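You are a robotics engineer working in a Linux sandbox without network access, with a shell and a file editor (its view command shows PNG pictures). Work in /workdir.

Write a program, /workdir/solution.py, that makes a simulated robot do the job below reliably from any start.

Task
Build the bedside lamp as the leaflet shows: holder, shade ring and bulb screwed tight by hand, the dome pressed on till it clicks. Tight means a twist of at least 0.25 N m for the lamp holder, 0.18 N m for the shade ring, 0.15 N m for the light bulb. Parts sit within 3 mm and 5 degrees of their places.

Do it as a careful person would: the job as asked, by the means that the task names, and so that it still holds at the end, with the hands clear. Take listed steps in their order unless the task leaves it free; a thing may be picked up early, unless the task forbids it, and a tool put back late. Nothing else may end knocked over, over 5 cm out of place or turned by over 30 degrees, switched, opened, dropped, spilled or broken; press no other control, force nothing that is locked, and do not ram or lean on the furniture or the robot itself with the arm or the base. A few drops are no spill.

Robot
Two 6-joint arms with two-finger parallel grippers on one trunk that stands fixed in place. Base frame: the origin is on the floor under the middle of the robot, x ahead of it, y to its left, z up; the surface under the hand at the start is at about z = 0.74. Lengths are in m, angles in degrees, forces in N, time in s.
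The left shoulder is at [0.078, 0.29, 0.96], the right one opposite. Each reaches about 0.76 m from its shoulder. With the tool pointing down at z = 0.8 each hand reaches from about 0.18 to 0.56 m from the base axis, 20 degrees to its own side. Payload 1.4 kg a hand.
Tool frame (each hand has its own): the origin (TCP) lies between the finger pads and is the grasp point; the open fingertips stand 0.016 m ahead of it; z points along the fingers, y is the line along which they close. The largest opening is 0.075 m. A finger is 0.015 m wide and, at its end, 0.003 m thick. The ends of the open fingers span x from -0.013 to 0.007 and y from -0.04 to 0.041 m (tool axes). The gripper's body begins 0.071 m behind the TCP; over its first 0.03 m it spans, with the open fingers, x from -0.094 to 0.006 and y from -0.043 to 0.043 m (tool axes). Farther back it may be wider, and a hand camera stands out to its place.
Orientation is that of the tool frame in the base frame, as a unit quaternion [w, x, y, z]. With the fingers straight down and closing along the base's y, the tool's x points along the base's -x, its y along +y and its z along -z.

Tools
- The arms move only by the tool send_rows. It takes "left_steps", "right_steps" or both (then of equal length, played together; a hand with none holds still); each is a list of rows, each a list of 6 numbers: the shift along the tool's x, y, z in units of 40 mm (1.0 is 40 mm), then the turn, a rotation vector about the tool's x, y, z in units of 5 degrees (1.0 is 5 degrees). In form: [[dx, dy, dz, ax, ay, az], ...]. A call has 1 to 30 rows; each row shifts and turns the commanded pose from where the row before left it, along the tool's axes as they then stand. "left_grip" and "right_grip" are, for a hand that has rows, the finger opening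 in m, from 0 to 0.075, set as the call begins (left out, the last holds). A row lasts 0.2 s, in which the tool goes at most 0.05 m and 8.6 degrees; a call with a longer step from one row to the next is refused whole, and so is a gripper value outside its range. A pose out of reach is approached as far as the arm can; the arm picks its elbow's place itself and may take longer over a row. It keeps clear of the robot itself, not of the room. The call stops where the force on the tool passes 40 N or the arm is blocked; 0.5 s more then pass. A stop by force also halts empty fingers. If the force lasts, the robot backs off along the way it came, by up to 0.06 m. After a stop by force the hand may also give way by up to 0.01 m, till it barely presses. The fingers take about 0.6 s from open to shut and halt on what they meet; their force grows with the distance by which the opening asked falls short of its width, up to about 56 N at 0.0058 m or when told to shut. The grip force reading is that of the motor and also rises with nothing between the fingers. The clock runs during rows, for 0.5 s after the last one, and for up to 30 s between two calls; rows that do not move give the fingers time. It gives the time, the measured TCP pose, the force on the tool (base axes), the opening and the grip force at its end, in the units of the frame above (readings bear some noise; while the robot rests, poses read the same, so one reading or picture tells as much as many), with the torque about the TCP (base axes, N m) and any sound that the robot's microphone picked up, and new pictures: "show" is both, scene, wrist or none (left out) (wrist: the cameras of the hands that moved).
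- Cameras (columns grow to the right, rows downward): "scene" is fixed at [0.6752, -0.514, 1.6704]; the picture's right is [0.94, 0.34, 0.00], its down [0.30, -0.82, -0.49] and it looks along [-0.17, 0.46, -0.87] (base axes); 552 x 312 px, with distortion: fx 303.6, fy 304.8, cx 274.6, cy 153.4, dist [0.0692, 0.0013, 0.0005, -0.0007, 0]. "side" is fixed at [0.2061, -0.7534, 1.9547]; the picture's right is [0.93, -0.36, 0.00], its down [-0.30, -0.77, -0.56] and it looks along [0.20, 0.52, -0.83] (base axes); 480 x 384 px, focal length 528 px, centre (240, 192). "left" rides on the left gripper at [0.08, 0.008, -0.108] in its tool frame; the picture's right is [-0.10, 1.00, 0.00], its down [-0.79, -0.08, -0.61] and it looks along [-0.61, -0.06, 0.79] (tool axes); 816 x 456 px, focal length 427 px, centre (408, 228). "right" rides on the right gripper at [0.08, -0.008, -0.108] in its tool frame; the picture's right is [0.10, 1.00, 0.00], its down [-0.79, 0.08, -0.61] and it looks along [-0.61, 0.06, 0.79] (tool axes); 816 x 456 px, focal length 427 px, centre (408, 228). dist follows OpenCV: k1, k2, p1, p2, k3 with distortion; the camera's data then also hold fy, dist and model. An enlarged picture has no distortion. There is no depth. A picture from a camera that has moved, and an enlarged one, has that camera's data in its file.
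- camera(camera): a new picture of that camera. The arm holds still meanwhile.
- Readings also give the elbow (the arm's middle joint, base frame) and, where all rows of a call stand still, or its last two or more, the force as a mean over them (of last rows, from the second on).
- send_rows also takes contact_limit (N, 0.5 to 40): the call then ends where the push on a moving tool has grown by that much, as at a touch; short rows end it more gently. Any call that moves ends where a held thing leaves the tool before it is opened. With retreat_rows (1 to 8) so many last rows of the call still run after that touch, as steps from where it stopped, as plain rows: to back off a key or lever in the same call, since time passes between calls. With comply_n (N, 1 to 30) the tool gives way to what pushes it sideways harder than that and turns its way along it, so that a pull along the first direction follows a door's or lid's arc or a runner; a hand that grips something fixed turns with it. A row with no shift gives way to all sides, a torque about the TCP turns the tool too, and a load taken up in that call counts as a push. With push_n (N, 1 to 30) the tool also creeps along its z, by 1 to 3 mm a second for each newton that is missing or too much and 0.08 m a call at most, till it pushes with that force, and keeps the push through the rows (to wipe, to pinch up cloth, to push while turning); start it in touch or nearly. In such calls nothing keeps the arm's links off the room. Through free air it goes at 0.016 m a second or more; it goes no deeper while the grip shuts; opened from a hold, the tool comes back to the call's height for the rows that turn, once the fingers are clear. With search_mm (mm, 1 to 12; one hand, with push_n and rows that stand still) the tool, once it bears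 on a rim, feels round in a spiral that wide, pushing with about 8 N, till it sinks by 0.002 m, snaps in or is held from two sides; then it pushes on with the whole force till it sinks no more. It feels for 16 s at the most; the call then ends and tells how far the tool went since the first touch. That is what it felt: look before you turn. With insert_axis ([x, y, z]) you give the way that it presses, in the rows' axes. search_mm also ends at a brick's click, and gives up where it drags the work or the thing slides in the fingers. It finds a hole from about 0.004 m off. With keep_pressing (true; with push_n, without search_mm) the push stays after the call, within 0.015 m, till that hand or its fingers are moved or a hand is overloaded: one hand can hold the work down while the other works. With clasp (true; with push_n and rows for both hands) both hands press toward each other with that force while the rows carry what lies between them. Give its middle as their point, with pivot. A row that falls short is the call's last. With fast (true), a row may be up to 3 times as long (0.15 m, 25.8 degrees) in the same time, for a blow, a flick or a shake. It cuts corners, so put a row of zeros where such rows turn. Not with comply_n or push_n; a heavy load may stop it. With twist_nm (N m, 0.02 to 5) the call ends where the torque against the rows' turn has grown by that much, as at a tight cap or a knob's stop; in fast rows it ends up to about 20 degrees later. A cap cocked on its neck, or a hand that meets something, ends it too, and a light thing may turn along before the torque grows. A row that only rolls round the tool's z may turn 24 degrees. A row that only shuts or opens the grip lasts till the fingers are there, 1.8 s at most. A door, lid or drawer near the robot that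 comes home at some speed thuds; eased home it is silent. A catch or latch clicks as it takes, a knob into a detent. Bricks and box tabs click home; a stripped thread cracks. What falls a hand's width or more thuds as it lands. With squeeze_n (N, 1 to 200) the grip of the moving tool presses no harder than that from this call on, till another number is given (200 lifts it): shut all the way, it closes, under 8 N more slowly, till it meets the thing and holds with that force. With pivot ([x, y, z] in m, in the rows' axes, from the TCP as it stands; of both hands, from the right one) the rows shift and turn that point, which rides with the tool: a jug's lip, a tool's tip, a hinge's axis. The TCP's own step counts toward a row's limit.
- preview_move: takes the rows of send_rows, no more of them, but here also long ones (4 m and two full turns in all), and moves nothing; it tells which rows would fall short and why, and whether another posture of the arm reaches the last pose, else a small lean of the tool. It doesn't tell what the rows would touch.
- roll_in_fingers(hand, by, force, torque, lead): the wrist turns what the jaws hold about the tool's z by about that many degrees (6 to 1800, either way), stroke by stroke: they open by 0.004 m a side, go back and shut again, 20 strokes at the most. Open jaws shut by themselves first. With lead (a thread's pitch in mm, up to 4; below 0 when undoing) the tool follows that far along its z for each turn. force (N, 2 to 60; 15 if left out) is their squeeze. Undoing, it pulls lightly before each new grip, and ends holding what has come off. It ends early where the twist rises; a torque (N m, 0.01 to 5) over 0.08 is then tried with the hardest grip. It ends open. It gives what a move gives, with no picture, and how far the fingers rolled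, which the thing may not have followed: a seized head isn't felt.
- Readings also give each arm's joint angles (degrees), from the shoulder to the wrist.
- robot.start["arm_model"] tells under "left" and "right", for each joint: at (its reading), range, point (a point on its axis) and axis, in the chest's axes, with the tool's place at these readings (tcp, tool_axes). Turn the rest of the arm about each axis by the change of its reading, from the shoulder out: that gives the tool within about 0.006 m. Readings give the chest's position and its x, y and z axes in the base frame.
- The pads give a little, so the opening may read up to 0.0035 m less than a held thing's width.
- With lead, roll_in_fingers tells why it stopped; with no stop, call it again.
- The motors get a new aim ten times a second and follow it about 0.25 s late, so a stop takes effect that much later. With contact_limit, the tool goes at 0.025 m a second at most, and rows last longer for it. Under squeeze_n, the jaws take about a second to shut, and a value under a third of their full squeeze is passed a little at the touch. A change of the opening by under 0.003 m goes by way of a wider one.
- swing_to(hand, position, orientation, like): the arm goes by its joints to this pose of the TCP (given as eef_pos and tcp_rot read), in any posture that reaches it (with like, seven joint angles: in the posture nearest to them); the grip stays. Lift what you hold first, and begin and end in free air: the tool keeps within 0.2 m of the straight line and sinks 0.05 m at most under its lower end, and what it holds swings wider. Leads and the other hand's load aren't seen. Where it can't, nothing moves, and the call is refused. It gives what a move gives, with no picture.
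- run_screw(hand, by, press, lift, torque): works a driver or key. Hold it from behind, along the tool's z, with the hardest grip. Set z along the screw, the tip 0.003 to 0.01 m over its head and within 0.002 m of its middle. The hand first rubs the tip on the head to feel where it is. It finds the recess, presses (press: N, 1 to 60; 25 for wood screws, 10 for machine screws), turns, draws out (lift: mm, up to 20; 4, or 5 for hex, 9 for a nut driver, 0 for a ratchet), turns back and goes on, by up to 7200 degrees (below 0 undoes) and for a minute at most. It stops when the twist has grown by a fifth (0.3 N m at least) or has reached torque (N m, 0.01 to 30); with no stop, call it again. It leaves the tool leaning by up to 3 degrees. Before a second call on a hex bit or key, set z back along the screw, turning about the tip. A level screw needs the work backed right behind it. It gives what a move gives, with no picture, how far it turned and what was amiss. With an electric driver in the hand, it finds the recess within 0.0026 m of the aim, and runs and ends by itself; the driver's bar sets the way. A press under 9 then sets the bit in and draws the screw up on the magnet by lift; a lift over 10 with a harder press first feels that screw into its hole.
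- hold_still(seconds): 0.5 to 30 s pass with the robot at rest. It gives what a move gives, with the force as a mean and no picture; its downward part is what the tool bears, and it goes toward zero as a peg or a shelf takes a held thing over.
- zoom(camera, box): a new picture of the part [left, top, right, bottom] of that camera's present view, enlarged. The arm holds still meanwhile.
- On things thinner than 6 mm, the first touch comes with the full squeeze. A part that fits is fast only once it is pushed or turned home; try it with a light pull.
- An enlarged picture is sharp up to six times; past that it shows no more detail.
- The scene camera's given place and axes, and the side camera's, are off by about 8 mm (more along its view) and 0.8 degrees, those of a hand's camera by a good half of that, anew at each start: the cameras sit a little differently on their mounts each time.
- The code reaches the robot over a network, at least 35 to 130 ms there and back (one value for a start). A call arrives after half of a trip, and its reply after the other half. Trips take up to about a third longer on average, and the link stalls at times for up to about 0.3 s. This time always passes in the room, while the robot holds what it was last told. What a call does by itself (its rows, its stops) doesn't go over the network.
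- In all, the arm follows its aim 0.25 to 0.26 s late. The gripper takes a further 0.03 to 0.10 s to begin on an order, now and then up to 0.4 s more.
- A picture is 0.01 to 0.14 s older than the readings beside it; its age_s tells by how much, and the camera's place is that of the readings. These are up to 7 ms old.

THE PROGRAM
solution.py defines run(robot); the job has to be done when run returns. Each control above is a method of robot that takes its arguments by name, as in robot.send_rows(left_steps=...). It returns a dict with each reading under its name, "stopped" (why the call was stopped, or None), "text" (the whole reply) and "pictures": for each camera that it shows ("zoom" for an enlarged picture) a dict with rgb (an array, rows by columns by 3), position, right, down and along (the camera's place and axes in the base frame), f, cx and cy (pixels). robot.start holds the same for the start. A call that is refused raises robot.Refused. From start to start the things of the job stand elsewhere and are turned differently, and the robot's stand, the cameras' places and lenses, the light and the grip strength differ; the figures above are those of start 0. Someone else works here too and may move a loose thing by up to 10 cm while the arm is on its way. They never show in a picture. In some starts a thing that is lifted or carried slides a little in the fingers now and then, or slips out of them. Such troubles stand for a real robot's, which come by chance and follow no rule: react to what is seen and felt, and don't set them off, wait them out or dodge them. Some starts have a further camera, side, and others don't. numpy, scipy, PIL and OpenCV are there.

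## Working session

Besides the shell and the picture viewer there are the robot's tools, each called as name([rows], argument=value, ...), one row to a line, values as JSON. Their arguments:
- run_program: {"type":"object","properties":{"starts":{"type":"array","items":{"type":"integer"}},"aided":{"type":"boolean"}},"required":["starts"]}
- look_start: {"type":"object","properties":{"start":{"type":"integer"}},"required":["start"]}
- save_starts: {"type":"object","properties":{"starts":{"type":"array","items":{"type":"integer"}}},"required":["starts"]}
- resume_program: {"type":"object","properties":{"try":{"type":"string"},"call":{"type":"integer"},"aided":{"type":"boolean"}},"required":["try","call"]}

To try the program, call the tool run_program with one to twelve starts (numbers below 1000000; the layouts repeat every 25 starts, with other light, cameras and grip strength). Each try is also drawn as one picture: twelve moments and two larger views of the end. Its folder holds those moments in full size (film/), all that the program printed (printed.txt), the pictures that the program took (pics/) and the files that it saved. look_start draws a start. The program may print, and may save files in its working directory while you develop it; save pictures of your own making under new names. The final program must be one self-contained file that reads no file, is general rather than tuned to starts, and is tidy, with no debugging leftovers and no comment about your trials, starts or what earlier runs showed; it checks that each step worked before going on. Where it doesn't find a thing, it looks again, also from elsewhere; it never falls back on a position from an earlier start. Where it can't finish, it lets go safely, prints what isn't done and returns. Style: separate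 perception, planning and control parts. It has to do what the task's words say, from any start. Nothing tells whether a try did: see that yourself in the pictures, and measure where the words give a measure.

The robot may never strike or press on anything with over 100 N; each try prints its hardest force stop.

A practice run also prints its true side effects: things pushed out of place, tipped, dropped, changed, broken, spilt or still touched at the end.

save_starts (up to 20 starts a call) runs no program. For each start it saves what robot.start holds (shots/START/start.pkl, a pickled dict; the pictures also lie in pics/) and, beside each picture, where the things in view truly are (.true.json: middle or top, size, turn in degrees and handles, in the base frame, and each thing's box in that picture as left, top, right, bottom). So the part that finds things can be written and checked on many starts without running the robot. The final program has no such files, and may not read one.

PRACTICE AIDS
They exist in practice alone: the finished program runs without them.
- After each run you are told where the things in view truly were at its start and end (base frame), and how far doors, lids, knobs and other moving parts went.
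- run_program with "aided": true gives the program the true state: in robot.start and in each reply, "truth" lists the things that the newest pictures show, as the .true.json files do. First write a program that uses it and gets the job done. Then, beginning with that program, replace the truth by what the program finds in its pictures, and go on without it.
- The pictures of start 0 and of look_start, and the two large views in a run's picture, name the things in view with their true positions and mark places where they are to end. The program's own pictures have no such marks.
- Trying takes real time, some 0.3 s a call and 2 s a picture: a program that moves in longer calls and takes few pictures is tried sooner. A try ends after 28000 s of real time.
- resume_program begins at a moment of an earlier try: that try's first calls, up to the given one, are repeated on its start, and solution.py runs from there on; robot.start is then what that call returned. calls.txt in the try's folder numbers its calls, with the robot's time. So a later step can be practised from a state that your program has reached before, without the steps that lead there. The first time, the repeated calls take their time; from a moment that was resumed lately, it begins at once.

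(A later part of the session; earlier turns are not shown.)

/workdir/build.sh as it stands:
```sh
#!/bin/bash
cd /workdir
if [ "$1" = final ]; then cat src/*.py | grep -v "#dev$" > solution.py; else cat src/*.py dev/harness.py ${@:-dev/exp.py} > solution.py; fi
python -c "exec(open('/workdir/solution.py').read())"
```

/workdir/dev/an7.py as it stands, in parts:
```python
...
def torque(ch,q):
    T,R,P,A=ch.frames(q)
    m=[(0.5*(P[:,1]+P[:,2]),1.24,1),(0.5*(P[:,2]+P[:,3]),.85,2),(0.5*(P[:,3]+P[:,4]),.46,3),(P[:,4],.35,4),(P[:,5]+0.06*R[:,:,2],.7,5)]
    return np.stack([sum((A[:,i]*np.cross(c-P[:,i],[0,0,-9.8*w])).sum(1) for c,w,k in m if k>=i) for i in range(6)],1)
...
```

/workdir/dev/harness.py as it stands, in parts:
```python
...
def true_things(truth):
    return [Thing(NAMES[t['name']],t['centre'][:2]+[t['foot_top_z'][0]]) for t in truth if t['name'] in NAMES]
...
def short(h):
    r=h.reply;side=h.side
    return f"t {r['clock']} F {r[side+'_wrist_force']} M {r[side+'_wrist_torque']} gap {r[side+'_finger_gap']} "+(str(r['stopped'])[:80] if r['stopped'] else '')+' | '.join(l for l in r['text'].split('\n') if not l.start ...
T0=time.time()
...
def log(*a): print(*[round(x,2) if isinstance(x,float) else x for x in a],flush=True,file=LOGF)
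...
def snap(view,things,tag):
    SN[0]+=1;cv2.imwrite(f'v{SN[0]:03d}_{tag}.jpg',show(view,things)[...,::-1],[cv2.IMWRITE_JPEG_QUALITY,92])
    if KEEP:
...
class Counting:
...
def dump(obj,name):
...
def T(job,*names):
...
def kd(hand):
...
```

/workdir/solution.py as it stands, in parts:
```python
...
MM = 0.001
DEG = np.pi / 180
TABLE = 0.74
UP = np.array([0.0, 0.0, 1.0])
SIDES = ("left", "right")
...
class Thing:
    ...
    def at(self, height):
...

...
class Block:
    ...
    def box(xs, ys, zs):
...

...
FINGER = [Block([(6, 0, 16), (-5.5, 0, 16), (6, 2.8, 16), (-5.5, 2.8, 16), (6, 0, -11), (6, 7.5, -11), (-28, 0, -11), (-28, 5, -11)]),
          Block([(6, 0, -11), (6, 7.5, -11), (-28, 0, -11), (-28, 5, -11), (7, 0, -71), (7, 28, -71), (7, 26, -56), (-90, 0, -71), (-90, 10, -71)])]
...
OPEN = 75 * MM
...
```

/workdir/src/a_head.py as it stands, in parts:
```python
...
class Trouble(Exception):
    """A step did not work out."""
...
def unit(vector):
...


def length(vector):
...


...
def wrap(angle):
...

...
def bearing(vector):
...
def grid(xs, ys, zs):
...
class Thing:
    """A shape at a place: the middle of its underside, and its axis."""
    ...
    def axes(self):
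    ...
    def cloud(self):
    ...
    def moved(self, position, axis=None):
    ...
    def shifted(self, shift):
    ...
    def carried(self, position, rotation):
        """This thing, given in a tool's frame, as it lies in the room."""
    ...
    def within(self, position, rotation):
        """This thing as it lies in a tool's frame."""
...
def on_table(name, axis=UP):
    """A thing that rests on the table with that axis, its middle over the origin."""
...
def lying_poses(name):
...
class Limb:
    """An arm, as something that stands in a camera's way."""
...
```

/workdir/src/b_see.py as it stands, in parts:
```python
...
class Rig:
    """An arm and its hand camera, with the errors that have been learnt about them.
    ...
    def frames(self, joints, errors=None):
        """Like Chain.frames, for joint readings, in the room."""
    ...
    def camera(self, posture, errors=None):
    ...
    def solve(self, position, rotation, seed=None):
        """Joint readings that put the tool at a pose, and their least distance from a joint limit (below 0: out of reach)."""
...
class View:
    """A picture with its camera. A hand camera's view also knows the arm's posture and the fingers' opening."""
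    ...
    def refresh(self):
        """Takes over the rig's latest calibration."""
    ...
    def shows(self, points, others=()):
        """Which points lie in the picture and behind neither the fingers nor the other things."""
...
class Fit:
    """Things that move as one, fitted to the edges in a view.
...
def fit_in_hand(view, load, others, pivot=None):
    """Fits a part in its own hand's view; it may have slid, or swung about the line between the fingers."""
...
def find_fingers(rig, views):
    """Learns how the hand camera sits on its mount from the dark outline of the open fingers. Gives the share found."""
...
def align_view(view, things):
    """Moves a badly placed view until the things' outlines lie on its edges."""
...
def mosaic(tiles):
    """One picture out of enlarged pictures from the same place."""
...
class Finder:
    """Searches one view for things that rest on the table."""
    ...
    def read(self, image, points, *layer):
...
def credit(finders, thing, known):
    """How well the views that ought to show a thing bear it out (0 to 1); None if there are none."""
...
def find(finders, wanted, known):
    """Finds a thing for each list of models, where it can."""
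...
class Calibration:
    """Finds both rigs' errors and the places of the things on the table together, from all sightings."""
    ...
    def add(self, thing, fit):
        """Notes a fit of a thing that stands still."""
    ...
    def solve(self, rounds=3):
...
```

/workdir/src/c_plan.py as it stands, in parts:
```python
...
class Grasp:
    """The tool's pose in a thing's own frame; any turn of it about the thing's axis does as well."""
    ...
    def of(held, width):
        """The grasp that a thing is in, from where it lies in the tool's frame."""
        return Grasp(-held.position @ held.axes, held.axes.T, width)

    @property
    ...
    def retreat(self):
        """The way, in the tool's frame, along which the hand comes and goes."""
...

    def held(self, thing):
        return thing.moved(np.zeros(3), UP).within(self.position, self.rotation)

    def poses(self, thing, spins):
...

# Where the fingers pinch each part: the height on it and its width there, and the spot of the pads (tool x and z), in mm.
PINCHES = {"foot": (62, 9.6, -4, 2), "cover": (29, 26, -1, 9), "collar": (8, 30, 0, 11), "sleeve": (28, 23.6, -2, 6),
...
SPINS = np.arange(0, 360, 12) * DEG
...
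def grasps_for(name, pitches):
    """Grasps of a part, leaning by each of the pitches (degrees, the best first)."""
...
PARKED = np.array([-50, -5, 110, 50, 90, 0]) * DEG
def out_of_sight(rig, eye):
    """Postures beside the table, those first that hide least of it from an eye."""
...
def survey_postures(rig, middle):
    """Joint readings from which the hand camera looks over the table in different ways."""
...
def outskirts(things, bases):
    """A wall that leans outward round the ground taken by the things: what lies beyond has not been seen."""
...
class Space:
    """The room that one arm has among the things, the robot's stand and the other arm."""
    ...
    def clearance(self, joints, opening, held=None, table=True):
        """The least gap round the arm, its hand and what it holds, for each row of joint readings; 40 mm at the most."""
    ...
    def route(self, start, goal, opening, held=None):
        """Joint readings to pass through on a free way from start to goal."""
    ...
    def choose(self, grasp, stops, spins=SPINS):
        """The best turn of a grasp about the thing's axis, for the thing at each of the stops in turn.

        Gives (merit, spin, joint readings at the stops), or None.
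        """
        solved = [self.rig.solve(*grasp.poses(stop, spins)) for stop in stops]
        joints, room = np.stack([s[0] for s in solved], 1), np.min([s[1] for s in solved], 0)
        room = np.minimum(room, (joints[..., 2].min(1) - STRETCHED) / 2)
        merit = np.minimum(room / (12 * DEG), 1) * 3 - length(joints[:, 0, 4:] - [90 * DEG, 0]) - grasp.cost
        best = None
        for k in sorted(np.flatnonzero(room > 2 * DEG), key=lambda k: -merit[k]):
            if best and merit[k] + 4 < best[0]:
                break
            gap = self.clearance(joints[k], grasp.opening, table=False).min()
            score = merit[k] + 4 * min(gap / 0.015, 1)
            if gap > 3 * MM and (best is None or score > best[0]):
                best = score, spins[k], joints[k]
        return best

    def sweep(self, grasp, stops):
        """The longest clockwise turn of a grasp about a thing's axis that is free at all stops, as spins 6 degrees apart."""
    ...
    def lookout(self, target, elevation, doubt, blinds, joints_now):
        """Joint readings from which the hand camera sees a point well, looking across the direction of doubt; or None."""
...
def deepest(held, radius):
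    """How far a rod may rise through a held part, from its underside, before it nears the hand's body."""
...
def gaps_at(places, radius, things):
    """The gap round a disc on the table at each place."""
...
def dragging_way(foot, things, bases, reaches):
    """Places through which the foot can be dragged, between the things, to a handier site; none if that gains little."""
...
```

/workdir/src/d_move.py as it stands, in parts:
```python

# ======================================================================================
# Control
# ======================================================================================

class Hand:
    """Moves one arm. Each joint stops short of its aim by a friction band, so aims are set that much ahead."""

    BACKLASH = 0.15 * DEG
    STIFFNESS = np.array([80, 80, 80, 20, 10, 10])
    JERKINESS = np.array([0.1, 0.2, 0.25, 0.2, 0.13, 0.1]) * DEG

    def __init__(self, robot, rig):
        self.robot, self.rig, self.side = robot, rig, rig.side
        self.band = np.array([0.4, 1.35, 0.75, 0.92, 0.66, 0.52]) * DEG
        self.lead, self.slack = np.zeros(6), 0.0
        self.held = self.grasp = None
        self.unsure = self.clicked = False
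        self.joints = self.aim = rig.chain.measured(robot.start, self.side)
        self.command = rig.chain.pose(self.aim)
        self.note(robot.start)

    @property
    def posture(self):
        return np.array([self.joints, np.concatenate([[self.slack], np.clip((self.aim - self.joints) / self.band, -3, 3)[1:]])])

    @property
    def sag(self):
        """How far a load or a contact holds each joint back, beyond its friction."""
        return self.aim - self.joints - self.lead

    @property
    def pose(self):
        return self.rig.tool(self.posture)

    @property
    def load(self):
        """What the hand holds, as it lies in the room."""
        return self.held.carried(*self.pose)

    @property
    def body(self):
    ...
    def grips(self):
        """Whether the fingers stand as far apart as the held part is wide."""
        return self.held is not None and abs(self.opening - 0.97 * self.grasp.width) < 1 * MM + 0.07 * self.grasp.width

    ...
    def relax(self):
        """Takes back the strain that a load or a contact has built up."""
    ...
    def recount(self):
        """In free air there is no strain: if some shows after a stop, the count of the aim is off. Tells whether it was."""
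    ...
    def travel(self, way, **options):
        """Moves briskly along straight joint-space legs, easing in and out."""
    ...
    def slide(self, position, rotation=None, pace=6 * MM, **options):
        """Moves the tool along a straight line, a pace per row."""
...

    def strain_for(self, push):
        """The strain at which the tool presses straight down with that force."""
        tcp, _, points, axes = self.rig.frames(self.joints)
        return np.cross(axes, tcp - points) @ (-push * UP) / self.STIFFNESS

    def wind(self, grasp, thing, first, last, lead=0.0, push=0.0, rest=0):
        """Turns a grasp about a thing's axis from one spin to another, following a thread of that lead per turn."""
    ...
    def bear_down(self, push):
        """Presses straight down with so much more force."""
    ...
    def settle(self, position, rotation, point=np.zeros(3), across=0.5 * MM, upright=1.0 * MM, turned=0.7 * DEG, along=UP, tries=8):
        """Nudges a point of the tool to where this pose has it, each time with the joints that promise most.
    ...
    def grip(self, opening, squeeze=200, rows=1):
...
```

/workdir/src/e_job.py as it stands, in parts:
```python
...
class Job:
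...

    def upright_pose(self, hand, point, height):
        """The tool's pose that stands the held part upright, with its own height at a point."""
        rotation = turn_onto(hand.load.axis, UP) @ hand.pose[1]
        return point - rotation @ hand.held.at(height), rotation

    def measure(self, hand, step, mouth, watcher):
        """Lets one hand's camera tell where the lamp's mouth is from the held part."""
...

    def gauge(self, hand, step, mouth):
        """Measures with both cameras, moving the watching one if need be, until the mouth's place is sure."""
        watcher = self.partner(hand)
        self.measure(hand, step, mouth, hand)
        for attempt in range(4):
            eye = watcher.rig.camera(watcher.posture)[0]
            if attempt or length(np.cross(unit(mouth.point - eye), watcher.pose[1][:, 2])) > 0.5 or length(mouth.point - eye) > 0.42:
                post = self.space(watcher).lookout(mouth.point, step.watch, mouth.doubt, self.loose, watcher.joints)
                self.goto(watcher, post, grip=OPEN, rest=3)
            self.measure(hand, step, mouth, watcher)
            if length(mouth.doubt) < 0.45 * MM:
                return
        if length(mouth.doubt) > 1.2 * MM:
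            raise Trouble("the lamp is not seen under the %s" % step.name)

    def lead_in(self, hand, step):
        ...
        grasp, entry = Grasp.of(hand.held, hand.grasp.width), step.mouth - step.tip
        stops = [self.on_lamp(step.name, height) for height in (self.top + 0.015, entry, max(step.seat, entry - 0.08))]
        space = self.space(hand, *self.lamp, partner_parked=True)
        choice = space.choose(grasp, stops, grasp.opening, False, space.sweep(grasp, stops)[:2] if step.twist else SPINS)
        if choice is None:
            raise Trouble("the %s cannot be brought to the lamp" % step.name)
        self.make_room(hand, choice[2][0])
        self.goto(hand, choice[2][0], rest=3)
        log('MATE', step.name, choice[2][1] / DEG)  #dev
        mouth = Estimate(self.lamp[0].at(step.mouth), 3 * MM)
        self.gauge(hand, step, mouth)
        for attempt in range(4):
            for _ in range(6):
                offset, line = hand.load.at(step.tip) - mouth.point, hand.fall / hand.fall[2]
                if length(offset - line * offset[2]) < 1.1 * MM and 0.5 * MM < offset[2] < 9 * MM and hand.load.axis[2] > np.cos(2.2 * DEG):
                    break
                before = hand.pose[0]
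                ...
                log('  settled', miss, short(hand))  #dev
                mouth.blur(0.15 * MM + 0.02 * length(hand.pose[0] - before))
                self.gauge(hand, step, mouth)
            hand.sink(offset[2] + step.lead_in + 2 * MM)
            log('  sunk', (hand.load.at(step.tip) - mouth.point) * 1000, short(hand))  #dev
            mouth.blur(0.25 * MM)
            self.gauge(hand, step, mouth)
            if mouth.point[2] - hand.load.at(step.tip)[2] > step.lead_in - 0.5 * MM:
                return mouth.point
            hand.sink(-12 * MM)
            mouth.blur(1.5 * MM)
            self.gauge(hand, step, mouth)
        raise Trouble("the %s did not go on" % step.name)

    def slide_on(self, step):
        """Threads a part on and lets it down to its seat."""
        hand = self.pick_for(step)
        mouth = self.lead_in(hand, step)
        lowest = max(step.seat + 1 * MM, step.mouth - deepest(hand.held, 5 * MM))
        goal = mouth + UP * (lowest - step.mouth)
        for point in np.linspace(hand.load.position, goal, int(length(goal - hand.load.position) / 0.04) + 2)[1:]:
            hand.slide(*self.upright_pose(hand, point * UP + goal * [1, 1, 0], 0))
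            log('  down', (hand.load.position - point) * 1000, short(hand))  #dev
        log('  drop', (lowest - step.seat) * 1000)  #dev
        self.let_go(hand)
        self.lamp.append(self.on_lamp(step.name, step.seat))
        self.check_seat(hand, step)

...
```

```bash
cd /workdir; python - <<'E'
s=open('src/d_move.py').read()
s=s.replace("return self.held is not None and abs(self.opening - 0.97 * self.grasp.width) < 1 * MM + 0.07 * self.grasp.width","return self.held is not None and 0.6 * self.grasp.width < self.opening < self.grasp.width + 3 * MM")
s=s.replace('''    def strain_for(self, push):''','''    def back_off(self, distance=0.05):
        position, rotation = self.pose
        self.slide(position + retreat(rotation) * distance, rest=3)

    def strain_for(self, push):''')
open('src/d_move.py','w').write(s)
s=open('src/c_plan.py').read()
s=s.replace('''        return Grasp(-held.position @ held.axes, held.axes.T, width)
''','''        forward = unit(np.cross([0, 1, 0], held.axis))
        rotation = np.array([forward, np.cross(held.axis, forward), held.axis])
        return Grasp(-rotation @ held.position, rotation, width)
''')
a,b=s.index("    @property\n    def retreat"),s.index("    def held(self, thing)")
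s=s[:a]+s[b:]
s=s.replace('''# Where the fingers pinch''','''def retreat(rotation):
    """The direction in which a hand with these axes leaves a grasp."""
    return unit(UP - 0.7 * rotation[:, 2])


# Where the fingers pinch''')
s=s.replace('''        solved = [self.rig.solve(*grasp.poses(stop, spins)) for stop in stops]
''','''        tips = FINGER[0].corners[[0, 1, 6]] + [0, grasp.opening / 2, 0]
        for stop in stops:
            positions, rotations = grasp.poses(stop, spins)
            spins = spins[positions[:, 2] + (rotations[:, 2] @ np.vstack([tips, tips * [1, -1, 1]]).T).min(1) > TABLE - 2.5 * MM]
        if not len(spins):
            return None
        solved = [self.rig.solve(*grasp.poses(stop, spins)) for stop in stops]
''')
open('src/c_plan.py','w').write(s)

s=open('src/e_job.py').read()
keep=s[s.index("    def upright_pose("):s.index("    def slide_on(")]
new='''

# ======================================================================================
# The job
# ======================================================================================

class Step:
    """One step of the leaflet. Heights are those of the part's underside, in millimetres above the table.

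    The part is led in, at its own height tip, over a mouth of the lamp, and is caught once it has sunk by lead_in;
    watch is the elevation from which the other camera sees that. It comes to lie at rest and has to end at seat.
    A part that is screwed has a thread's lead per turn, and the twist (N m) from which on it is tight.
    """

    def __init__(self, number, name, mouth, rest, seat=None, pitches=(30, 40, 20, 46, 10, 0, 52, 58), tip=0, lead_in=3, watch=12, squeeze=20, lead=0, twist=0):
        self.number, self.name, self.pitches, self.watch, self.squeeze, self.twist = number, name, pitches, watch * DEG, squeeze, twist
        self.mouth, self.rest, self.seat, self.tip, self.lead_in, self.lead = np.array([mouth, rest, seat or rest, tip, lead_in, lead]) * MM


STEPS = [Step(1, "cover", 142, 2, pitches=(44, 50, 36, 28, 20), tip=14.5, watch=8, squeeze=35),
         Step(2, "collar", 142, 36),
         Step(3, "sleeve", 142, 47),
         Step(4, "bead", 142, 87),
         Step(5, "collar", 142, 111),
         Step(6, "spacer", 142, 122),
         Step(7, "holder", 142, 138, 132, lead_in=2.5, lead=1.5, twist=0.25),
         Step(8, "shade", 175.6, 147.5, pitches=(20, 35, 5, 50), watch=10, squeeze=45),
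         Step(9, "ring", 175.6, 158, 149, lead_in=1.5, watch=24, lead=2, twist=0.18),
         Step(10, "bulb", 175.6, 160, 150, lead_in=6, watch=24, lead=3.6, twist=0.15),
         Step(11, "dome", 186.3, 185, 181.3, pitches=(40, 30, 50, 20, 60), lead_in=1, watch=8, squeeze=45)]
SEATED = 2.5 * MM
RUNNING_TWIST = 0.08


class Job:
    def __init__(self, robot):
        self.robot = robot
        self.hands = [Hand(robot, Rig(robot.start, side)) for side in SIDES]
        self.calibration = Calibration([hand.rig for hand in self.hands])
        self.loose, self.lamp, self.wall = [], [], np.zeros((0, 3))

    # ---- Knowing where things are ----

    @property
    def bases(self):
        return np.array([hand.rig.base for hand in self.hands])

    @property
    def carrier(self):
        return next((hand for hand in self.hands if hand.held is not None), None)

    def partner(self, hand):
        return self.hands[hand is self.hands[0]]

    def things(self, *but):
        return [thing for thing in self.loose + self.lamp if thing not in but]

    def missing(self):
        """The names of the things whose places are not known."""
        names = ["foot", "stand"] + [step.name for step in STEPS]
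        for thing in self.things() + [hand.held for hand in self.hands if hand.held is not None]:
            names.remove(thing.name)
        return names

    def look(self, hand, target=None):
        view, partner = hand.look(target), self.partner(hand)
        view.blinds += [partner.body, Limb(partner.rig.frames(partner.joints))] if target is None else [partner.body]
        return view

    def scene_view(self, choice=0):
        """An enlarged picture from the scene camera, with the arms out of its way."""
        whole = self.robot.start["pictures"]["scene"]
        for hand in self.hands:
            self.goto(hand, out_of_sight(hand.rig, whole["position"])[choice])
        size = np.array(whole["rgb"].shape[1::-1])
        boxes = [np.concatenate([corner * size, (corner + 0.385) * size]) for corner in grid([0, 0.3075, 0.615], [0, 0.3075, 0.615], [0])[:, :2]]
        view = View(mosaic([self.robot.zoom(camera="scene", box=box.astype(int).tolist())["pictures"]["zoom"] for box in boxes]))
        view.blinds = [Limb(hand.rig.frames(hand.joints)) for hand in self.hands]
        return view

    def hand_views(self, hand):
        """Pictures of the table from a hand camera, taken from several sides."""
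        views = []
        for joints in survey_postures(hand.rig, np.mean([thing.position for thing in self.things()], 0) * [1, 1, 0] + UP * TABLE):
            if self.space(hand).clearance(joints, OPEN)[0] > 0.025:
                self.goto(hand, joints, grip=OPEN, rest=4)
                views.append(self.look(hand))
        self.park(hand)
        return views

    def survey(self):
        """Finds the things, and learns the errors of the arms and their cameras from them."""
        for choice in (0, 2, 4):
            scene = self.scene_view(choice)
            self.loose += find([Finder(scene, self.bases)], [[on_table(name)] for name in self.missing()], self.loose)
            log('scene', [t.name for t in self.loose], 'missing', self.missing()); snap(scene, self.loose, 'scene')  #dev
            if len(self.loose) >= 9:
                break
        if len(self.loose) < 4:
            raise Trouble("the parts are not to be seen")
        all_views = []
        for hand in self.hands:
            views = self.hand_views(hand)
            found = find_fingers(hand.rig, views)
            for number, view in enumerate(views):
                view.refresh()
                if number < 2:
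                    align_view(view, self.loose)
                self.learn(view, 3 * MM)
            log(hand.side, len(views), 'fingers', round(found, 2), hand.rig.errors[:6] / DEG, hand.rig.errors[18:21] * 1000, hand.rig.errors[21:24] / DEG, len(self.calibration.sightings[hand.side]))  #dev
            all_views += views
        self.take_stock(all_views, scene)

    def learn(self, view, spread=1.5 * MM):
        """Improves the calibration with the loose things that a view shows."""
        for thing in self.loose:
            fit = Fit(view, [thing], spread, self.things(thing))
            if fit.count > 25 and fit.support > 0.55:
                self.calibration.add(thing, fit)
        self.calibration.solve(4)
        view.refresh()

    def take_stock(self, views, scene):
        """Forgets the loose things that the views do not bear out, and looks for all that are missing."""
        for view in views:
            view.refresh()
        finders = [Finder(view, self.bases) for view in views]
        log('credit', [(t.name, round(credit(finders, t, self.things(t)) or 0, 2)) for t in self.loose])  #dev
        self.loose = [thing for thing in self.loose if (credit(finders, thing, self.things(thing)) or 0) > 0.55]
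        if self.missing() and self.things():
            align_view(scene, self.things())
            finders.append(Finder(scene, self.bases))
            self.loose += find(finders, [[on_table(name)] for name in self.missing()], self.things())
            self.loose += find(finders, [lying_poses(name) for name in self.missing() if name in LYING], self.things())
        for thing in list(self.loose):
            if thing.name == "bulb" and any(other.name == "stand" and length(other.position - thing.position) < 0.015 for other in self.loose):
                thing.position[2] = TABLE + 5 * MM
            if thing.name == "foot":
                self.loose.remove(thing)
                self.lamp = [thing.moved(thing.position)]
        if self.things():
            self.wall = outskirts(self.things(), self.bases)
        log('STOCK missing', self.missing(), stock_errors(self)); [snap(v, self.things(), 'stock') for v in views]  #dev

    def look_round(self, step):
        """Finds out anew where the lamp stands, whether the step's part is on it, and where the other things are."""
        views = [view for hand in self.hands if hand.held is None for view in self.hand_views(hand)]
        scene, was_on = self.scene_view(), len(self.lamp) > step.number
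        heights = []
        if self.lamp:
            finders, base = [Finder(view, self.bases) for view in views], self.lamp[:2][-1]
            if (credit(finders, base, self.things(base)) or 0) < 0.55:
                for found in find(finders, [[base.shifted(-base.position * [1, 1, 0])]], []):
                    self.shift_lamp(found.position - base.position)
            for view in views:
                self.place_lamp(view)
            self.lamp = self.lamp[:step.number]
            if not self.carrier and step.name in self.missing():
                heights = [height for height in (self.height_in(view, step) for view in views) if height is not None]
        if len(heights) > 1 and was_on:
            self.lamp.append(self.on_lamp(step.name, np.median(heights)))
        self.take_stock(views, scene)
        if heights and step.name in self.missing() and len(self.lamp) == step.number:
            self.lamp.append(self.on_lamp(step.name, np.median(heights)))

    def shift_lamp(self, shift):
        self.lamp = [thing.shifted(shift * [1, 1, 0]) for thing in self.lamp]

    def place_lamp(self, view):
        """Takes the lamp's place from a view, if that shows it well."""
        fit = Fit(view, self.lamp, [4 * MM, 4 * MM, 0.7 * MM], self.loose)
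        log('  lamp', (fit.thing.position - self.lamp[0].position) * 1000, round(fit.support, 2), fit.count)  #dev
        if fit.support > 0.55 and fit.count > 60:
            self.shift_lamp(fit.thing.position - self.lamp[0].position)

    def height_in(self, view, step):
        """The height at which a view shows the step's part on the lamp, or None."""
        lamp = Fit(view, self.lamp[:step.number], [2 * MM, 2 * MM, 1 * MM], self.loose + [self.on_lamp(step.name, step.seat)])
        best = None
        for height in np.arange(step.seat, step.mouth + 1 * MM, 0.016) if lamp.support > 0.45 else ():
            fit = Fit(view, [Thing(step.name, lamp.thing.at(height))], [0.7 * MM, 0.7 * MM, 4 * MM], self.loose + lamp.things)
            if fit.count > 30 and fit.support > (best.support + 0.05 if best else 0.55):
                best = fit
        log('  height', step.name, best and ((best.thing.position - lamp.thing.at(step.seat)) * 1000, round(best.support, 2), best.count), round(lamp.support, 2), lamp.count); snap(view, lamp.things + ([best.thing] if best else []), step.name + '_seat')  #dev
        return best and best.thing.position[2] - lamp.thing.position[2]

    def refit(self, view, thing, guess, spread):
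        """Finds a known thing near a guess. The foot is fitted together with what it carries."""
        group = self.lamp if thing is self.lamp[0] else [thing]
        riders = [rider.shifted(guess.position - thing.position) for rider in group[1:]]
        fit = Fit(view, [guess] + riders, spread, self.things(*group), 1e-5 if guess.axis[2] > 0.9 else 3 * DEG)
        log('  refit', thing.name, (fit.thing.position - guess.position) * 1000, round(fit.support, 2), fit.count); snap(view, fit.things, thing.name + '_near')  #dev
        if fit.support < 0.45:
            raise Trouble("the %s is not where it was" % thing.name)
        return fit.thing

    def check_grip(self, hand, view, pivot=None):
        """Finds how the held part lies in the fingers."""
        if not hand.grips:
            raise Trouble("the %s is not in the fingers" % hand.held.name)
        fit = fit_in_hand(view, hand.load, self.lamp, pivot)
        log('  inhand', (fit.thing.within(*hand.pose).middle - hand.held.middle) * 1000, np.cross(hand.held.axis, fit.thing.within(*hand.pose).axis) / DEG, 'sup', round(fit.support, 2), fit.count, 'gap', hand.opening * 1000)  #dev
        if fit.support < 0.4:
            snap(view, [fit.thing], hand.held.name + '_held')  #dev
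            raise Trouble("the %s is not seen in the fingers" % hand.held.name)
        hand.held = fit.thing.within(*hand.pose)
        return fit

    # ---- Getting about ----

    def space(self, hand, *but):
        """A hand's room as things are."""
        partner = self.partner(hand)
        return Space(hand.rig, self.things(*but), self.wall, partner.rig.frames(partner.joints))

    def working_space(self, hand, *but):
        """A hand's room while the other is parked. The lamp counts only with its wide parts if it is among those left out."""
        left_out = [thing.cloud for thing in self.lamp if thing in but and thing.name == "shade"]
        rims = [cloud[length((cloud - self.lamp[0].position)[:, :2]) > 0.056] for cloud in left_out]
        return Space(hand.rig, self.things(*but), np.vstack([self.wall] + rims), self.partner(hand).rig.frames(PARKED))

    def park(self, hand):
        if np.abs(hand.joints - PARKED).max() > 5 * DEG:
            self.goto(hand, PARKED, alone=True)

    def goto(self, hand, joints, alone=False, **options):
        """Travels on a free way; the other arm is parked first if that makes room."""
        partner, opening = self.partner(hand), max(hand.opening, options.get("grip", 0))
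        arms_only = Space(hand.rig, [], self.wall[:0], partner.rig.frames(partner.joints))
        if not alone and partner.held is None and arms_only.clearance(np.linspace(hand.joints, joints, 8), OPEN, table=False).min() < 0.03:
            self.park(partner)
        for _ in range(3):
            if hand.travel(self.space(hand).route(hand.joints, joints, opening, hand.held), **options):
                raise Trouble("the %s arm was stopped on its way" % hand.side)
            if hand.held is not None or not hand.recount():
                return
            log('RECOUNT', hand.side, (hand.joints - joints) / DEG)  #dev

    # ---- Picking up and letting go ----

    def plan_pick(self, things, step):
        """The hand, thing, grasp and spin that suit both the picking and the work at the lamp."""
        stops, best = self.stops(step), None
        things = things + [thing.moved(thing.at(thing.shape.height), -thing.axis) for thing in things if thing.name in REVERSIBLE and thing.axis[2] < 0.9]
        for hand in self.hands:
            there = self.working_space(hand, *self.lamp)
            for grasp in grasps_for(step.name, step.pitches):
                later = there.choose(grasp, stops)
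                merit = later and later[0] + (0.3 * min(len(there.sweep(grasp, stops)), 20) if step.twist else 0)
                for thing in things if later else ():
                    known = min(self.loose, key=lambda other: length(other.middle - thing.middle))
                    now = self.working_space(hand, known).choose(grasp, [thing, thing.shifted(UP * 0.04)])
                    if now and (best is None or now[0] + merit > best[0]):
                        best = now[0] + merit, hand, known, thing, grasp, now[1]
        if best is None:
            raise Trouble("no hand can take the %s" % step.name)
        return best[1:]

    def reach_for(self, hand, thing, guess, grasp, spin):
        """Brings the open fingers round a thing. Gives the thing as this hand sees it."""
        position, rotation = grasp.poses(guess, spin)
        self.goto(hand, hand.rig.solve(position + retreat(rotation) * 0.05, rotation)[0], grip=grasp.opening, rest=3)
        log('REACH', thing.name, hand.side, 'cost', grasp.cost, 'q', hand.joints / DEG, 't', hand.reply['clock'])  #dev
        view, before = self.look(hand), thing.position.copy()
        self.learn(view)
        guess = self.refit(view, thing, guess.shifted(thing.position - before), [4 * MM, 4 * MM, 2 * MM])
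        position, rotation = grasp.poses(guess, spin)
        hand.slide(position + retreat(rotation) * 10 * MM + UP * 2 * MM, rotation, rest=3)
        return self.close_in(hand, thing, guess, grasp, spin)

    def close_in(self, hand, thing, guess, grasp, spin):
        """Looks at a thing from just off the grasp, and moves into the grasp."""
        seen = self.refit(self.look(hand), thing, guess, 2 * MM)
        position, rotation = grasp.poses(seen, spin)
        if length(position - hand.pose[0]) > 4 * MM:
            hand.slide(position + UP * MM, rotation, pace=3 * MM)
        hand.settle(position, rotation, across=1.2 * MM, upright=1 * MM, turned=1.5 * DEG, tries=6)
        log('  at', (hand.pose[0] - position) * 1000, short(hand))  #dev
        return seen

    def take(self, hand, thing, grasp, squeeze):
        """Shuts the fingers on a thing that they stand round."""
        hand.grip(0, squeeze)
        hand.grip(0, squeeze, rows=2)
        hand.held, hand.grasp = thing.within(*hand.pose), grasp
        hand.held.position[1] = grasp.held(thing).position[1]
        if not hand.grips:
            raise Trouble("the fingers missed the %s" % thing.name)

    def pick(self, step):
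        things = [thing for thing in self.loose if thing.name == step.name]
        if not things:
            raise Trouble("the %s is not to be found" % step.name)
        hand, thing, guess, grasp, spin = self.plan_pick(things, step)
        seen = self.reach_for(hand, thing, guess, grasp, spin)
        self.loose.remove(thing)
        self.take(hand, seen, grasp, step.squeeze)
        position, rotation = hand.pose
        for _ in range(2):
            hand.slide(position + UP * 0.035, rotation, rest=3)
            if hand.pose[0][2] > position[2] + 0.03:
                break
        log('  up', (hand.pose[0] - position) * 1000, 'strain', hand.sag / DEG, short(hand))  #dev
        self.check_grip(hand, self.look(hand))
        return hand

    def release(self, hand):
        hand.relax()
        hand.grip(hand.grasp.opening)
        hand.held = None

    def let_go(self, hand):
        self.release(hand)
        hand.back_off()

    def put_down(self, hand):
        """Stands the held part on a free spot of the table."""
        grasp, model = Grasp.of(hand.held, hand.grasp.width), on_table(hand.held.name)
        places = grid(np.arange(0.3, 0.6, 0.03), np.arange(-0.45, 0.46, 0.03), [0.0])
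        places = places[gaps_at(places, model.shape.radius, self.things()) > 0.03]
        for place in sorted(places, key=lambda place: abs(length((place - hand.rig.base)[:2]) - 0.45))[:30]:
            choice = self.working_space(hand).choose(grasp, [model.shifted(place + UP * 0.04), model.shifted(place)])
            if choice:
                self.goto(hand, choice[2][0], rest=3)
                for height in (8 * MM, 0):
                    hand.slide(*self.upright_pose(hand, model.position + place + UP * height, 0), pace=4 * MM)
                self.let_go(hand)
                self.loose.append(model.shifted(place))
                return
        raise Trouble("there is no room to put the %s down" % model.name)

    # ---- Sliding the foot to where both arms reach it ----

    def bring_near(self):
        turned = [thing.position for thing in self.loose if thing.name in ("holder", "ring", "bulb", "dome")]
        reaches = np.full(2, 0.53)
        reaches[[length((self.bases - position)[:, :2]).argmin() for position in turned]] = 0.47
        for _ in range(5):
            way = dragging_way(self.lamp[0], self.loose, self.bases, reaches)
            plan = self.plan_drag(way)
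            if plan is None:
                return
            self.drag(*plan)

    def plan_drag(self, way):
        """The hand, grasp and spin that serve for the longest first stretch of a way, and that stretch."""
        while len(way) > 2:
            stops, best = [self.lamp[0].moved(place) for place in np.vstack([way[:-1:3], way[-1]])], None
            for hand in self.hands:
                space = self.working_space(hand, *self.lamp)
                for grasp in grasps_for("foot", (35, 45, 25, 53, 60)):
                    choice = space.choose(grasp, stops)
                    if choice and (best is None or choice[0] > best[0]):
                        best = choice[0], hand, grasp, choice[1], way
            if best:
                return best[1:]
            way = way[:int(0.7 * len(way))]
        return None

    def drag(self, hand, grasp, spin, way):
        log('DRAG', hand.side, way[0] * 1000, way[-1] * 1000, len(way))  #dev
        self.park(self.partner(hand))
        self.take(hand, self.reach_for(hand, self.lamp[0], self.lamp[0], grasp, spin), grasp, 20)
        (position, rotation), start = hand.pose, hand.load.at(0.06)
        for place in np.vstack([way[1:], way[-1]]):
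            stopped = hand.slide(position + (place - start) * [1, 1, 0], rotation, pace=5 * MM, rest=1)
            self.shift_lamp(hand.load.at(0.06) - self.lamp[0].position)
            log('  dragged', (self.lamp[0].position - place) * 1000, (hand.pose[0] - position)[2] * 1000, hand.load.axis[:2] / DEG, hand.sag / DEG, short(hand), TT(self, 'foot'))  #dev
            if stopped or not hand.grips:
                raise Trouble("the foot did not follow the hand")
        self.let_go(hand)
        self.place_lamp(self.look(hand))
        log('  foot', self.lamp[0].position * 1000, TT(self, 'foot'))  #dev

    # ---- Putting a part on the lamp ----

    def on_lamp(self, name, height):
        return Thing(name, self.lamp[0].at(height))

    def stops(self, step):
        """The part above the lamp, at its mouth, and as far down as it is carried."""
        top, entry = max(thing.at(thing.shape.height)[2] for thing in self.lamp[:step.number]) - TABLE, step.mouth - step.tip
        return [self.on_lamp(step.name, height) for height in (top + 0.015, entry, max(step.rest, entry - 0.08))]

'''+keep+'''    def lower(self, hand, step, axis):
        """Lets the held part down along the lamp's axis to where it rests, or as far as the stem leaves the hand room."""
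        lowest = max(step.rest + (-1 if step.twist else 1) * MM, step.mouth - deepest(hand.held, 5 * MM))
        goal = axis + UP * (lowest - step.mouth)
        for point in np.linspace(hand.load.position, goal, int(length(goal - hand.load.position) / 0.04) + 2)[1:]:
            if hand.slide(*self.upright_pose(hand, point * UP + goal * [1, 1, 0], 0), pace=4 * MM):
                raise Trouble("the %s sticks" % step.name)
            log('  down', (hand.load.position - point) * 1000, short(hand), TT(self, step.name))  #dev
        log('  drop', (lowest - step.rest) * 1000)  #dev

    def regrasp(self, step):
        """Takes hold of the part on the lamp. Gives the hand and, for a screwed part, the spins that it can go through."""
        part, best = self.lamp[-1], None
        stops = [part, self.on_lamp(step.name, max(step.seat, step.mouth - 0.08))]
        for hand in self.hands:
            space = self.working_space(hand, *self.lamp)
            for grasp in grasps_for(step.name, step.pitches):
                spins = space.sweep(grasp, stops) if step.twist else SPINS
                choice = space.choose(grasp, stops, spins[:2] if step.twist else spins)
                if choice and len(spins) > 6 and (best is None or choice[0] + 0.3 * len(spins) > best[0]):
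                    best = choice[0] + 0.3 * len(spins), hand, grasp, choice[1], spins
        if best is None:
            raise Trouble("no hand can take hold of the %s on the lamp" % step.name)
        _, hand, grasp, spin, spins = best
        self.park(self.partner(hand))
        self.lamp[-1] = self.reach_for(hand, part, part, grasp, spin)
        self.take(hand, self.lamp[-1], grasp, step.squeeze)
        return hand, spins

    def stroke(self, hand, step, spins, goal, push=0.0):
        """Turns the held part clockwise through the spins, or till the twist has passed a goal twice running.

        Gives the spin reached and the twist that lasted.
        """
        grasp, twists = Grasp.of(hand.held, hand.grasp.width), [0.0, 0.0]
        spin = spins[0] + wrap(bearing(np.cross(hand.pose[1][:, 1], UP)) - spins[0])
        while spin > spins[-1] + DEG and min(twists[-2:]) < goal:
            angle = min(spin - spins[-1], np.clip((goal - twists[-1]) * 50, 3, 8) * DEG if push or twists[-1] > 0.6 * goal else 16 * DEG)
            hand.wind(grasp, self.lamp[-1].shifted(-UP * 1.5 * MM), spin, spin - angle, step.lead, push)
            self.lamp[-1] = self.lamp[-1].shifted(-UP * step.lead * angle / (2 * np.pi))
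            spin -= angle
            twists.append(hand.torque[2] - RUNNING_TWIST)
            if push or twists[-1] > 0.06: log('    tw %.0f %.2f' % (spin / DEG, twists[-1]), (hand.load.position - self.lamp[-1].position) * 1000, hand.sag / DEG, short(hand), TT(self, 'foot', step.name)); kd(hand)  #dev
        log('  stroke %.0f z %.1f' % ((spins[0] - spin) / DEG, (self.lamp[-1].position[2] - TABLE) * 1000), *['%.0f' % (t * 100) for t in twists[2:]], (hand.load.position - self.lamp[-1].position) * 1000, 't', hand.reply['clock'], TT(self, step.name))  #dev
        return spin, max(np.minimum(twists[1:], twists[:-1]))

    def screw(self, step, seated):
        """Screws the part on the lamp down, stroke by stroke, and pulls it tight with a fresh grip, pressing the foot on the table."""
        hand, spins = self.regrasp(step)
        grasp, turned = hand.grasp, 0.0
        while turned < 2 * np.pi * ((step.rest - step.seat) / step.lead + 3):
            goal = step.twist + TIGHT_MARGIN if seated else 0.1
            spin, twist = self.stroke(hand, step, spins[:12] if seated else spins, goal, 8.0 if seated else 0.0)
            if twist > step.twist + (0.05 if seated else TIGHT_MARGIN):
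                return hand
            turned += 2 * np.pi if seated and twist > 0.1 else spins[0] - spin
            if twist > 0.1 and not seated:
                spins = spins[max(len(spins) // 2 - 5, 0):]
            seated = twist > 0.1
            self.release(hand)
            hand.wind(grasp, self.lamp[-1], spin, spins[0], rest=3)
            self.lamp[-1] = self.close_in(hand, self.lamp[-1], self.lamp[-1], grasp, spins[0])
            self.take(hand, self.lamp[-1], grasp, step.squeeze)
        raise Trouble("the %s does not come tight" % step.name)

    def press(self, hand, step):
        """Presses the held part straight down, harder and harder, till it clicks."""
        hand.clicked = False
        for _ in range(9):
            if hand.bear_down(4) or hand.clicked:
                break
            log('  press', hand.load.position * 1000, hand.load.axis[:2] / DEG, hand.sag / DEG, short(hand), TT(self, 'foot', 'shade', step.name)); kd(hand)  #dev
        log('  pressed', hand.clicked, hand.load.position * 1000, short(hand), TT(self, 'foot', 'shade', step.name))  #dev

    def check_seat(self, hand, step):
        """Looks whether the part sits at its place; if the first look leaves a doubt, the other hand looks from low down."""
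        self.lamp[-1] = self.on_lamp(step.name, step.seat)
        view, watcher = self.look(hand), self.partner(hand)
        self.place_lamp(view)
        height = self.height_in(view, step)
        if height is None or abs(height - step.seat) > 0.7 * SEATED:
            if self.watch(watcher, self.lamp[-1].middle, step.watch, np.ones(3)):
                height = self.height_in(self.look(watcher, self.lamp[-1].middle), step) or height
        log('SEAT', step.name, height and (height - step.seat) * 1000, 't', hand.reply['clock'], TT(self, 'foot', step.name))  #dev
        if height is None or abs(height - step.seat) > SEATED:
            raise Trouble("the %s is not seen at its place" % step.name)

    # ---- The steps ----

    def perform(self, step):
        if not self.lamp:
            raise Trouble("the foot is not to be found")
        if len(self.lamp) == step.number:
            if step.number <= 3 and not self.carrier:
                self.bring_near()
            hand = self.carrier or self.pick(step)
            axis, spins = self.lead_in(hand, step)
            self.lamp.append(Thing(step.name, axis + UP * (step.rest - step.mouth)))
        elif step.twist:
            hand = None
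        elif step.rest == step.seat and abs(self.lamp[-1].position[2] - TABLE - step.seat) < SEATED:
            self.lamp[-1] = self.on_lamp(step.name, step.seat)
            return
        else:
            hand = self.regrasp(step)[0]
            axis = self.lamp[-1].position * [1, 1, 0] + UP * (TABLE + step.mouth)
        if hand:
            self.lower(hand, step, axis)
        if step.twist:
            seated = False
            if hand:
                self.park(self.partner(hand))
                seated = self.stroke(hand, step, spins, 0.1)[1] > 0.1
                self.let_go(hand)
            hand = self.screw(step, seated)
        elif step.rest > step.seat:
            self.press(hand, step)
        self.let_go(hand)
        self.check_seat(hand, step)

    def free_hands(self, step, keep):
        """Gets the hands clear of everything. A part that is not yet on the lamp is kept in hand, or else put down."""
        for hand in self.hands:
            hand.grip(0 if hand.held is not None else hand.opening, step.squeeze)
            if hand.grips and hand.held.name != "foot" and len(self.lamp) == step.number:
                hand.slide(hand.pose[0] + UP * 0.025)
            else:
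                if hand.held is not None:
                    self.release(hand)
                if self.space(hand).clearance(hand.joints, hand.opening)[0] < 0.02:
                    hand.back_off()
        for hand in sorted(self.hands, key=lambda hand: hand.held is not None):
            if hand.held is not None and not keep:
                self.put_down(hand)
            self.park(hand)

    def build(self):
        """Goes through the steps. Gives those that are not done."""
        for step in STEPS:
            for attempt in range(5):
                try:
                    if not self.things():
                        self.survey()
                    elif attempt:
                        self.free_hands(step, keep=attempt % 2)
                        self.look_round(step)
                    self.perform(step)
                    break
                except (Trouble, self.robot.Refused) as trouble:
                    print("Step %d (%s): %s." % (step.number, step.name, trouble))
                    on_trouble(self, step, trouble)  #dev
            else:
                return STEPS[step.number - 1:]
        return []


TIGHT_MARGIN = 0.1


def run(robot):
    job = Job(robot)
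    undone = job.build()
    try:
        job.free_hands((undone or STEPS[-1:])[0], keep=False)
    except (Trouble, robot.Refused) as trouble:
        print("The hands are not clear: %s." % trouble)
    print("Not done: " + ", ".join(step.name for step in undone) + "." if undone else "The lamp is built.")
'''
a,b=new.index("    def gauge("),new.index("        log('MATE'")
new=new[:a]+'''    def watch(self, watcher, point, elevation, doubt):
        """Moves a hand's camera to where it sees a point from low down. Tells whether there is such a place."""
        post = self.space(watcher).lookout(point, elevation, doubt, self.loose, watcher.joints)
        if post is not None:
            self.goto(watcher, post, alone=True, grip=OPEN, rest=3)
        return post is not None

    def gauge(self, hand, step, mouth):
        """Measures with both cameras, moving the watching one if need be, until the mouth's place is sure."""
        watcher = self.partner(hand)
        self.measure(hand, step, mouth, hand)
        for attempt in range(4):
            eye = watcher.rig.camera(watcher.posture)[0]
            if attempt or length(np.cross(unit(mouth.point - eye), watcher.pose[1][:, 2])) > 0.5 or length(mouth.point - eye) > 0.48:
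                if not self.watch(watcher, mouth.point, step.watch, mouth.doubt):
                    log('NO POST')  #dev
                    break
            self.measure(hand, step, mouth, watcher)
            if length(mouth.doubt) < 0.45 * MM:
                return
        if length(mouth.doubt) > 1.5 * MM:
            raise Trouble("the lamp is not seen under the %s" % step.name)

    def lead_in(self, hand, step):
        """Carries the held part over the lamp and lets it into its mouth.

        Gives the mouth's place as this arm has it and, for a screwed part, the spins of a first stroke.
        """
        grasp, stops, space = Grasp.of(hand.held, hand.grasp.width), self.stops(step), self.working_space(hand, *self.lamp)
        spins = space.sweep(grasp, stops) if step.twist else SPINS
        choice = space.choose(grasp, stops, spins[:2] if step.twist else spins)
        if choice is None:
            raise Trouble("the %s cannot be brought to the lamp" % step.name)
        self.goto(hand, choice[2][0], rest=3)
'''+new[b:]
new=new.replace("                return mouth.point\n","                return mouth.point, spins\n")
open('src/e_job.py','w').write(new)
E
cat >> dev/harness.py <<'E'
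def TT(job,*names):
    return T(job,*names) if job.robot.start.get('truth') else ''
def stock_errors(job):
    Ts=true_things(job.robot.known.values()) if 0 else true_things(job.robot.start.get('truth') or [])
    if not Ts: return ' '.join('%s%s'%(t.name,t.position*1000) for t in job.things())
    return ' '.join('%s%s'%(t.name,min((t.position-u.position for u in Ts if u.name==t.name),key=length,default=t.position)*1000) for t in job.things())
NT=[0]
def on_trouble(job,step,trouble):
    import traceback
    NT[0]+=1;log('TROUBLE',step.name,trouble,'t',job.hands[0].reply['clock'],job.hands[1].reply['clock'],[f.name+':'+str(f.lineno) for f in traceback.extract_tb(trouble.__traceback__)]);dump(job,f'job{NT[0]}.pkl')
    if NT[0]>=MAXT: raise SystemExit('too many troubles')
MAXT=7
E
cat > dev/exp.py <<'E'
real_run=run
def run(robot):
    robot=Counting(robot)
    try: real_run(robot)
    except SystemExit as e: print(e)
    finally: log('real',time.time()-T0,'cpu',time.process_time(),robot.spent)
E
./build.sh
```

```text
(no output)
```

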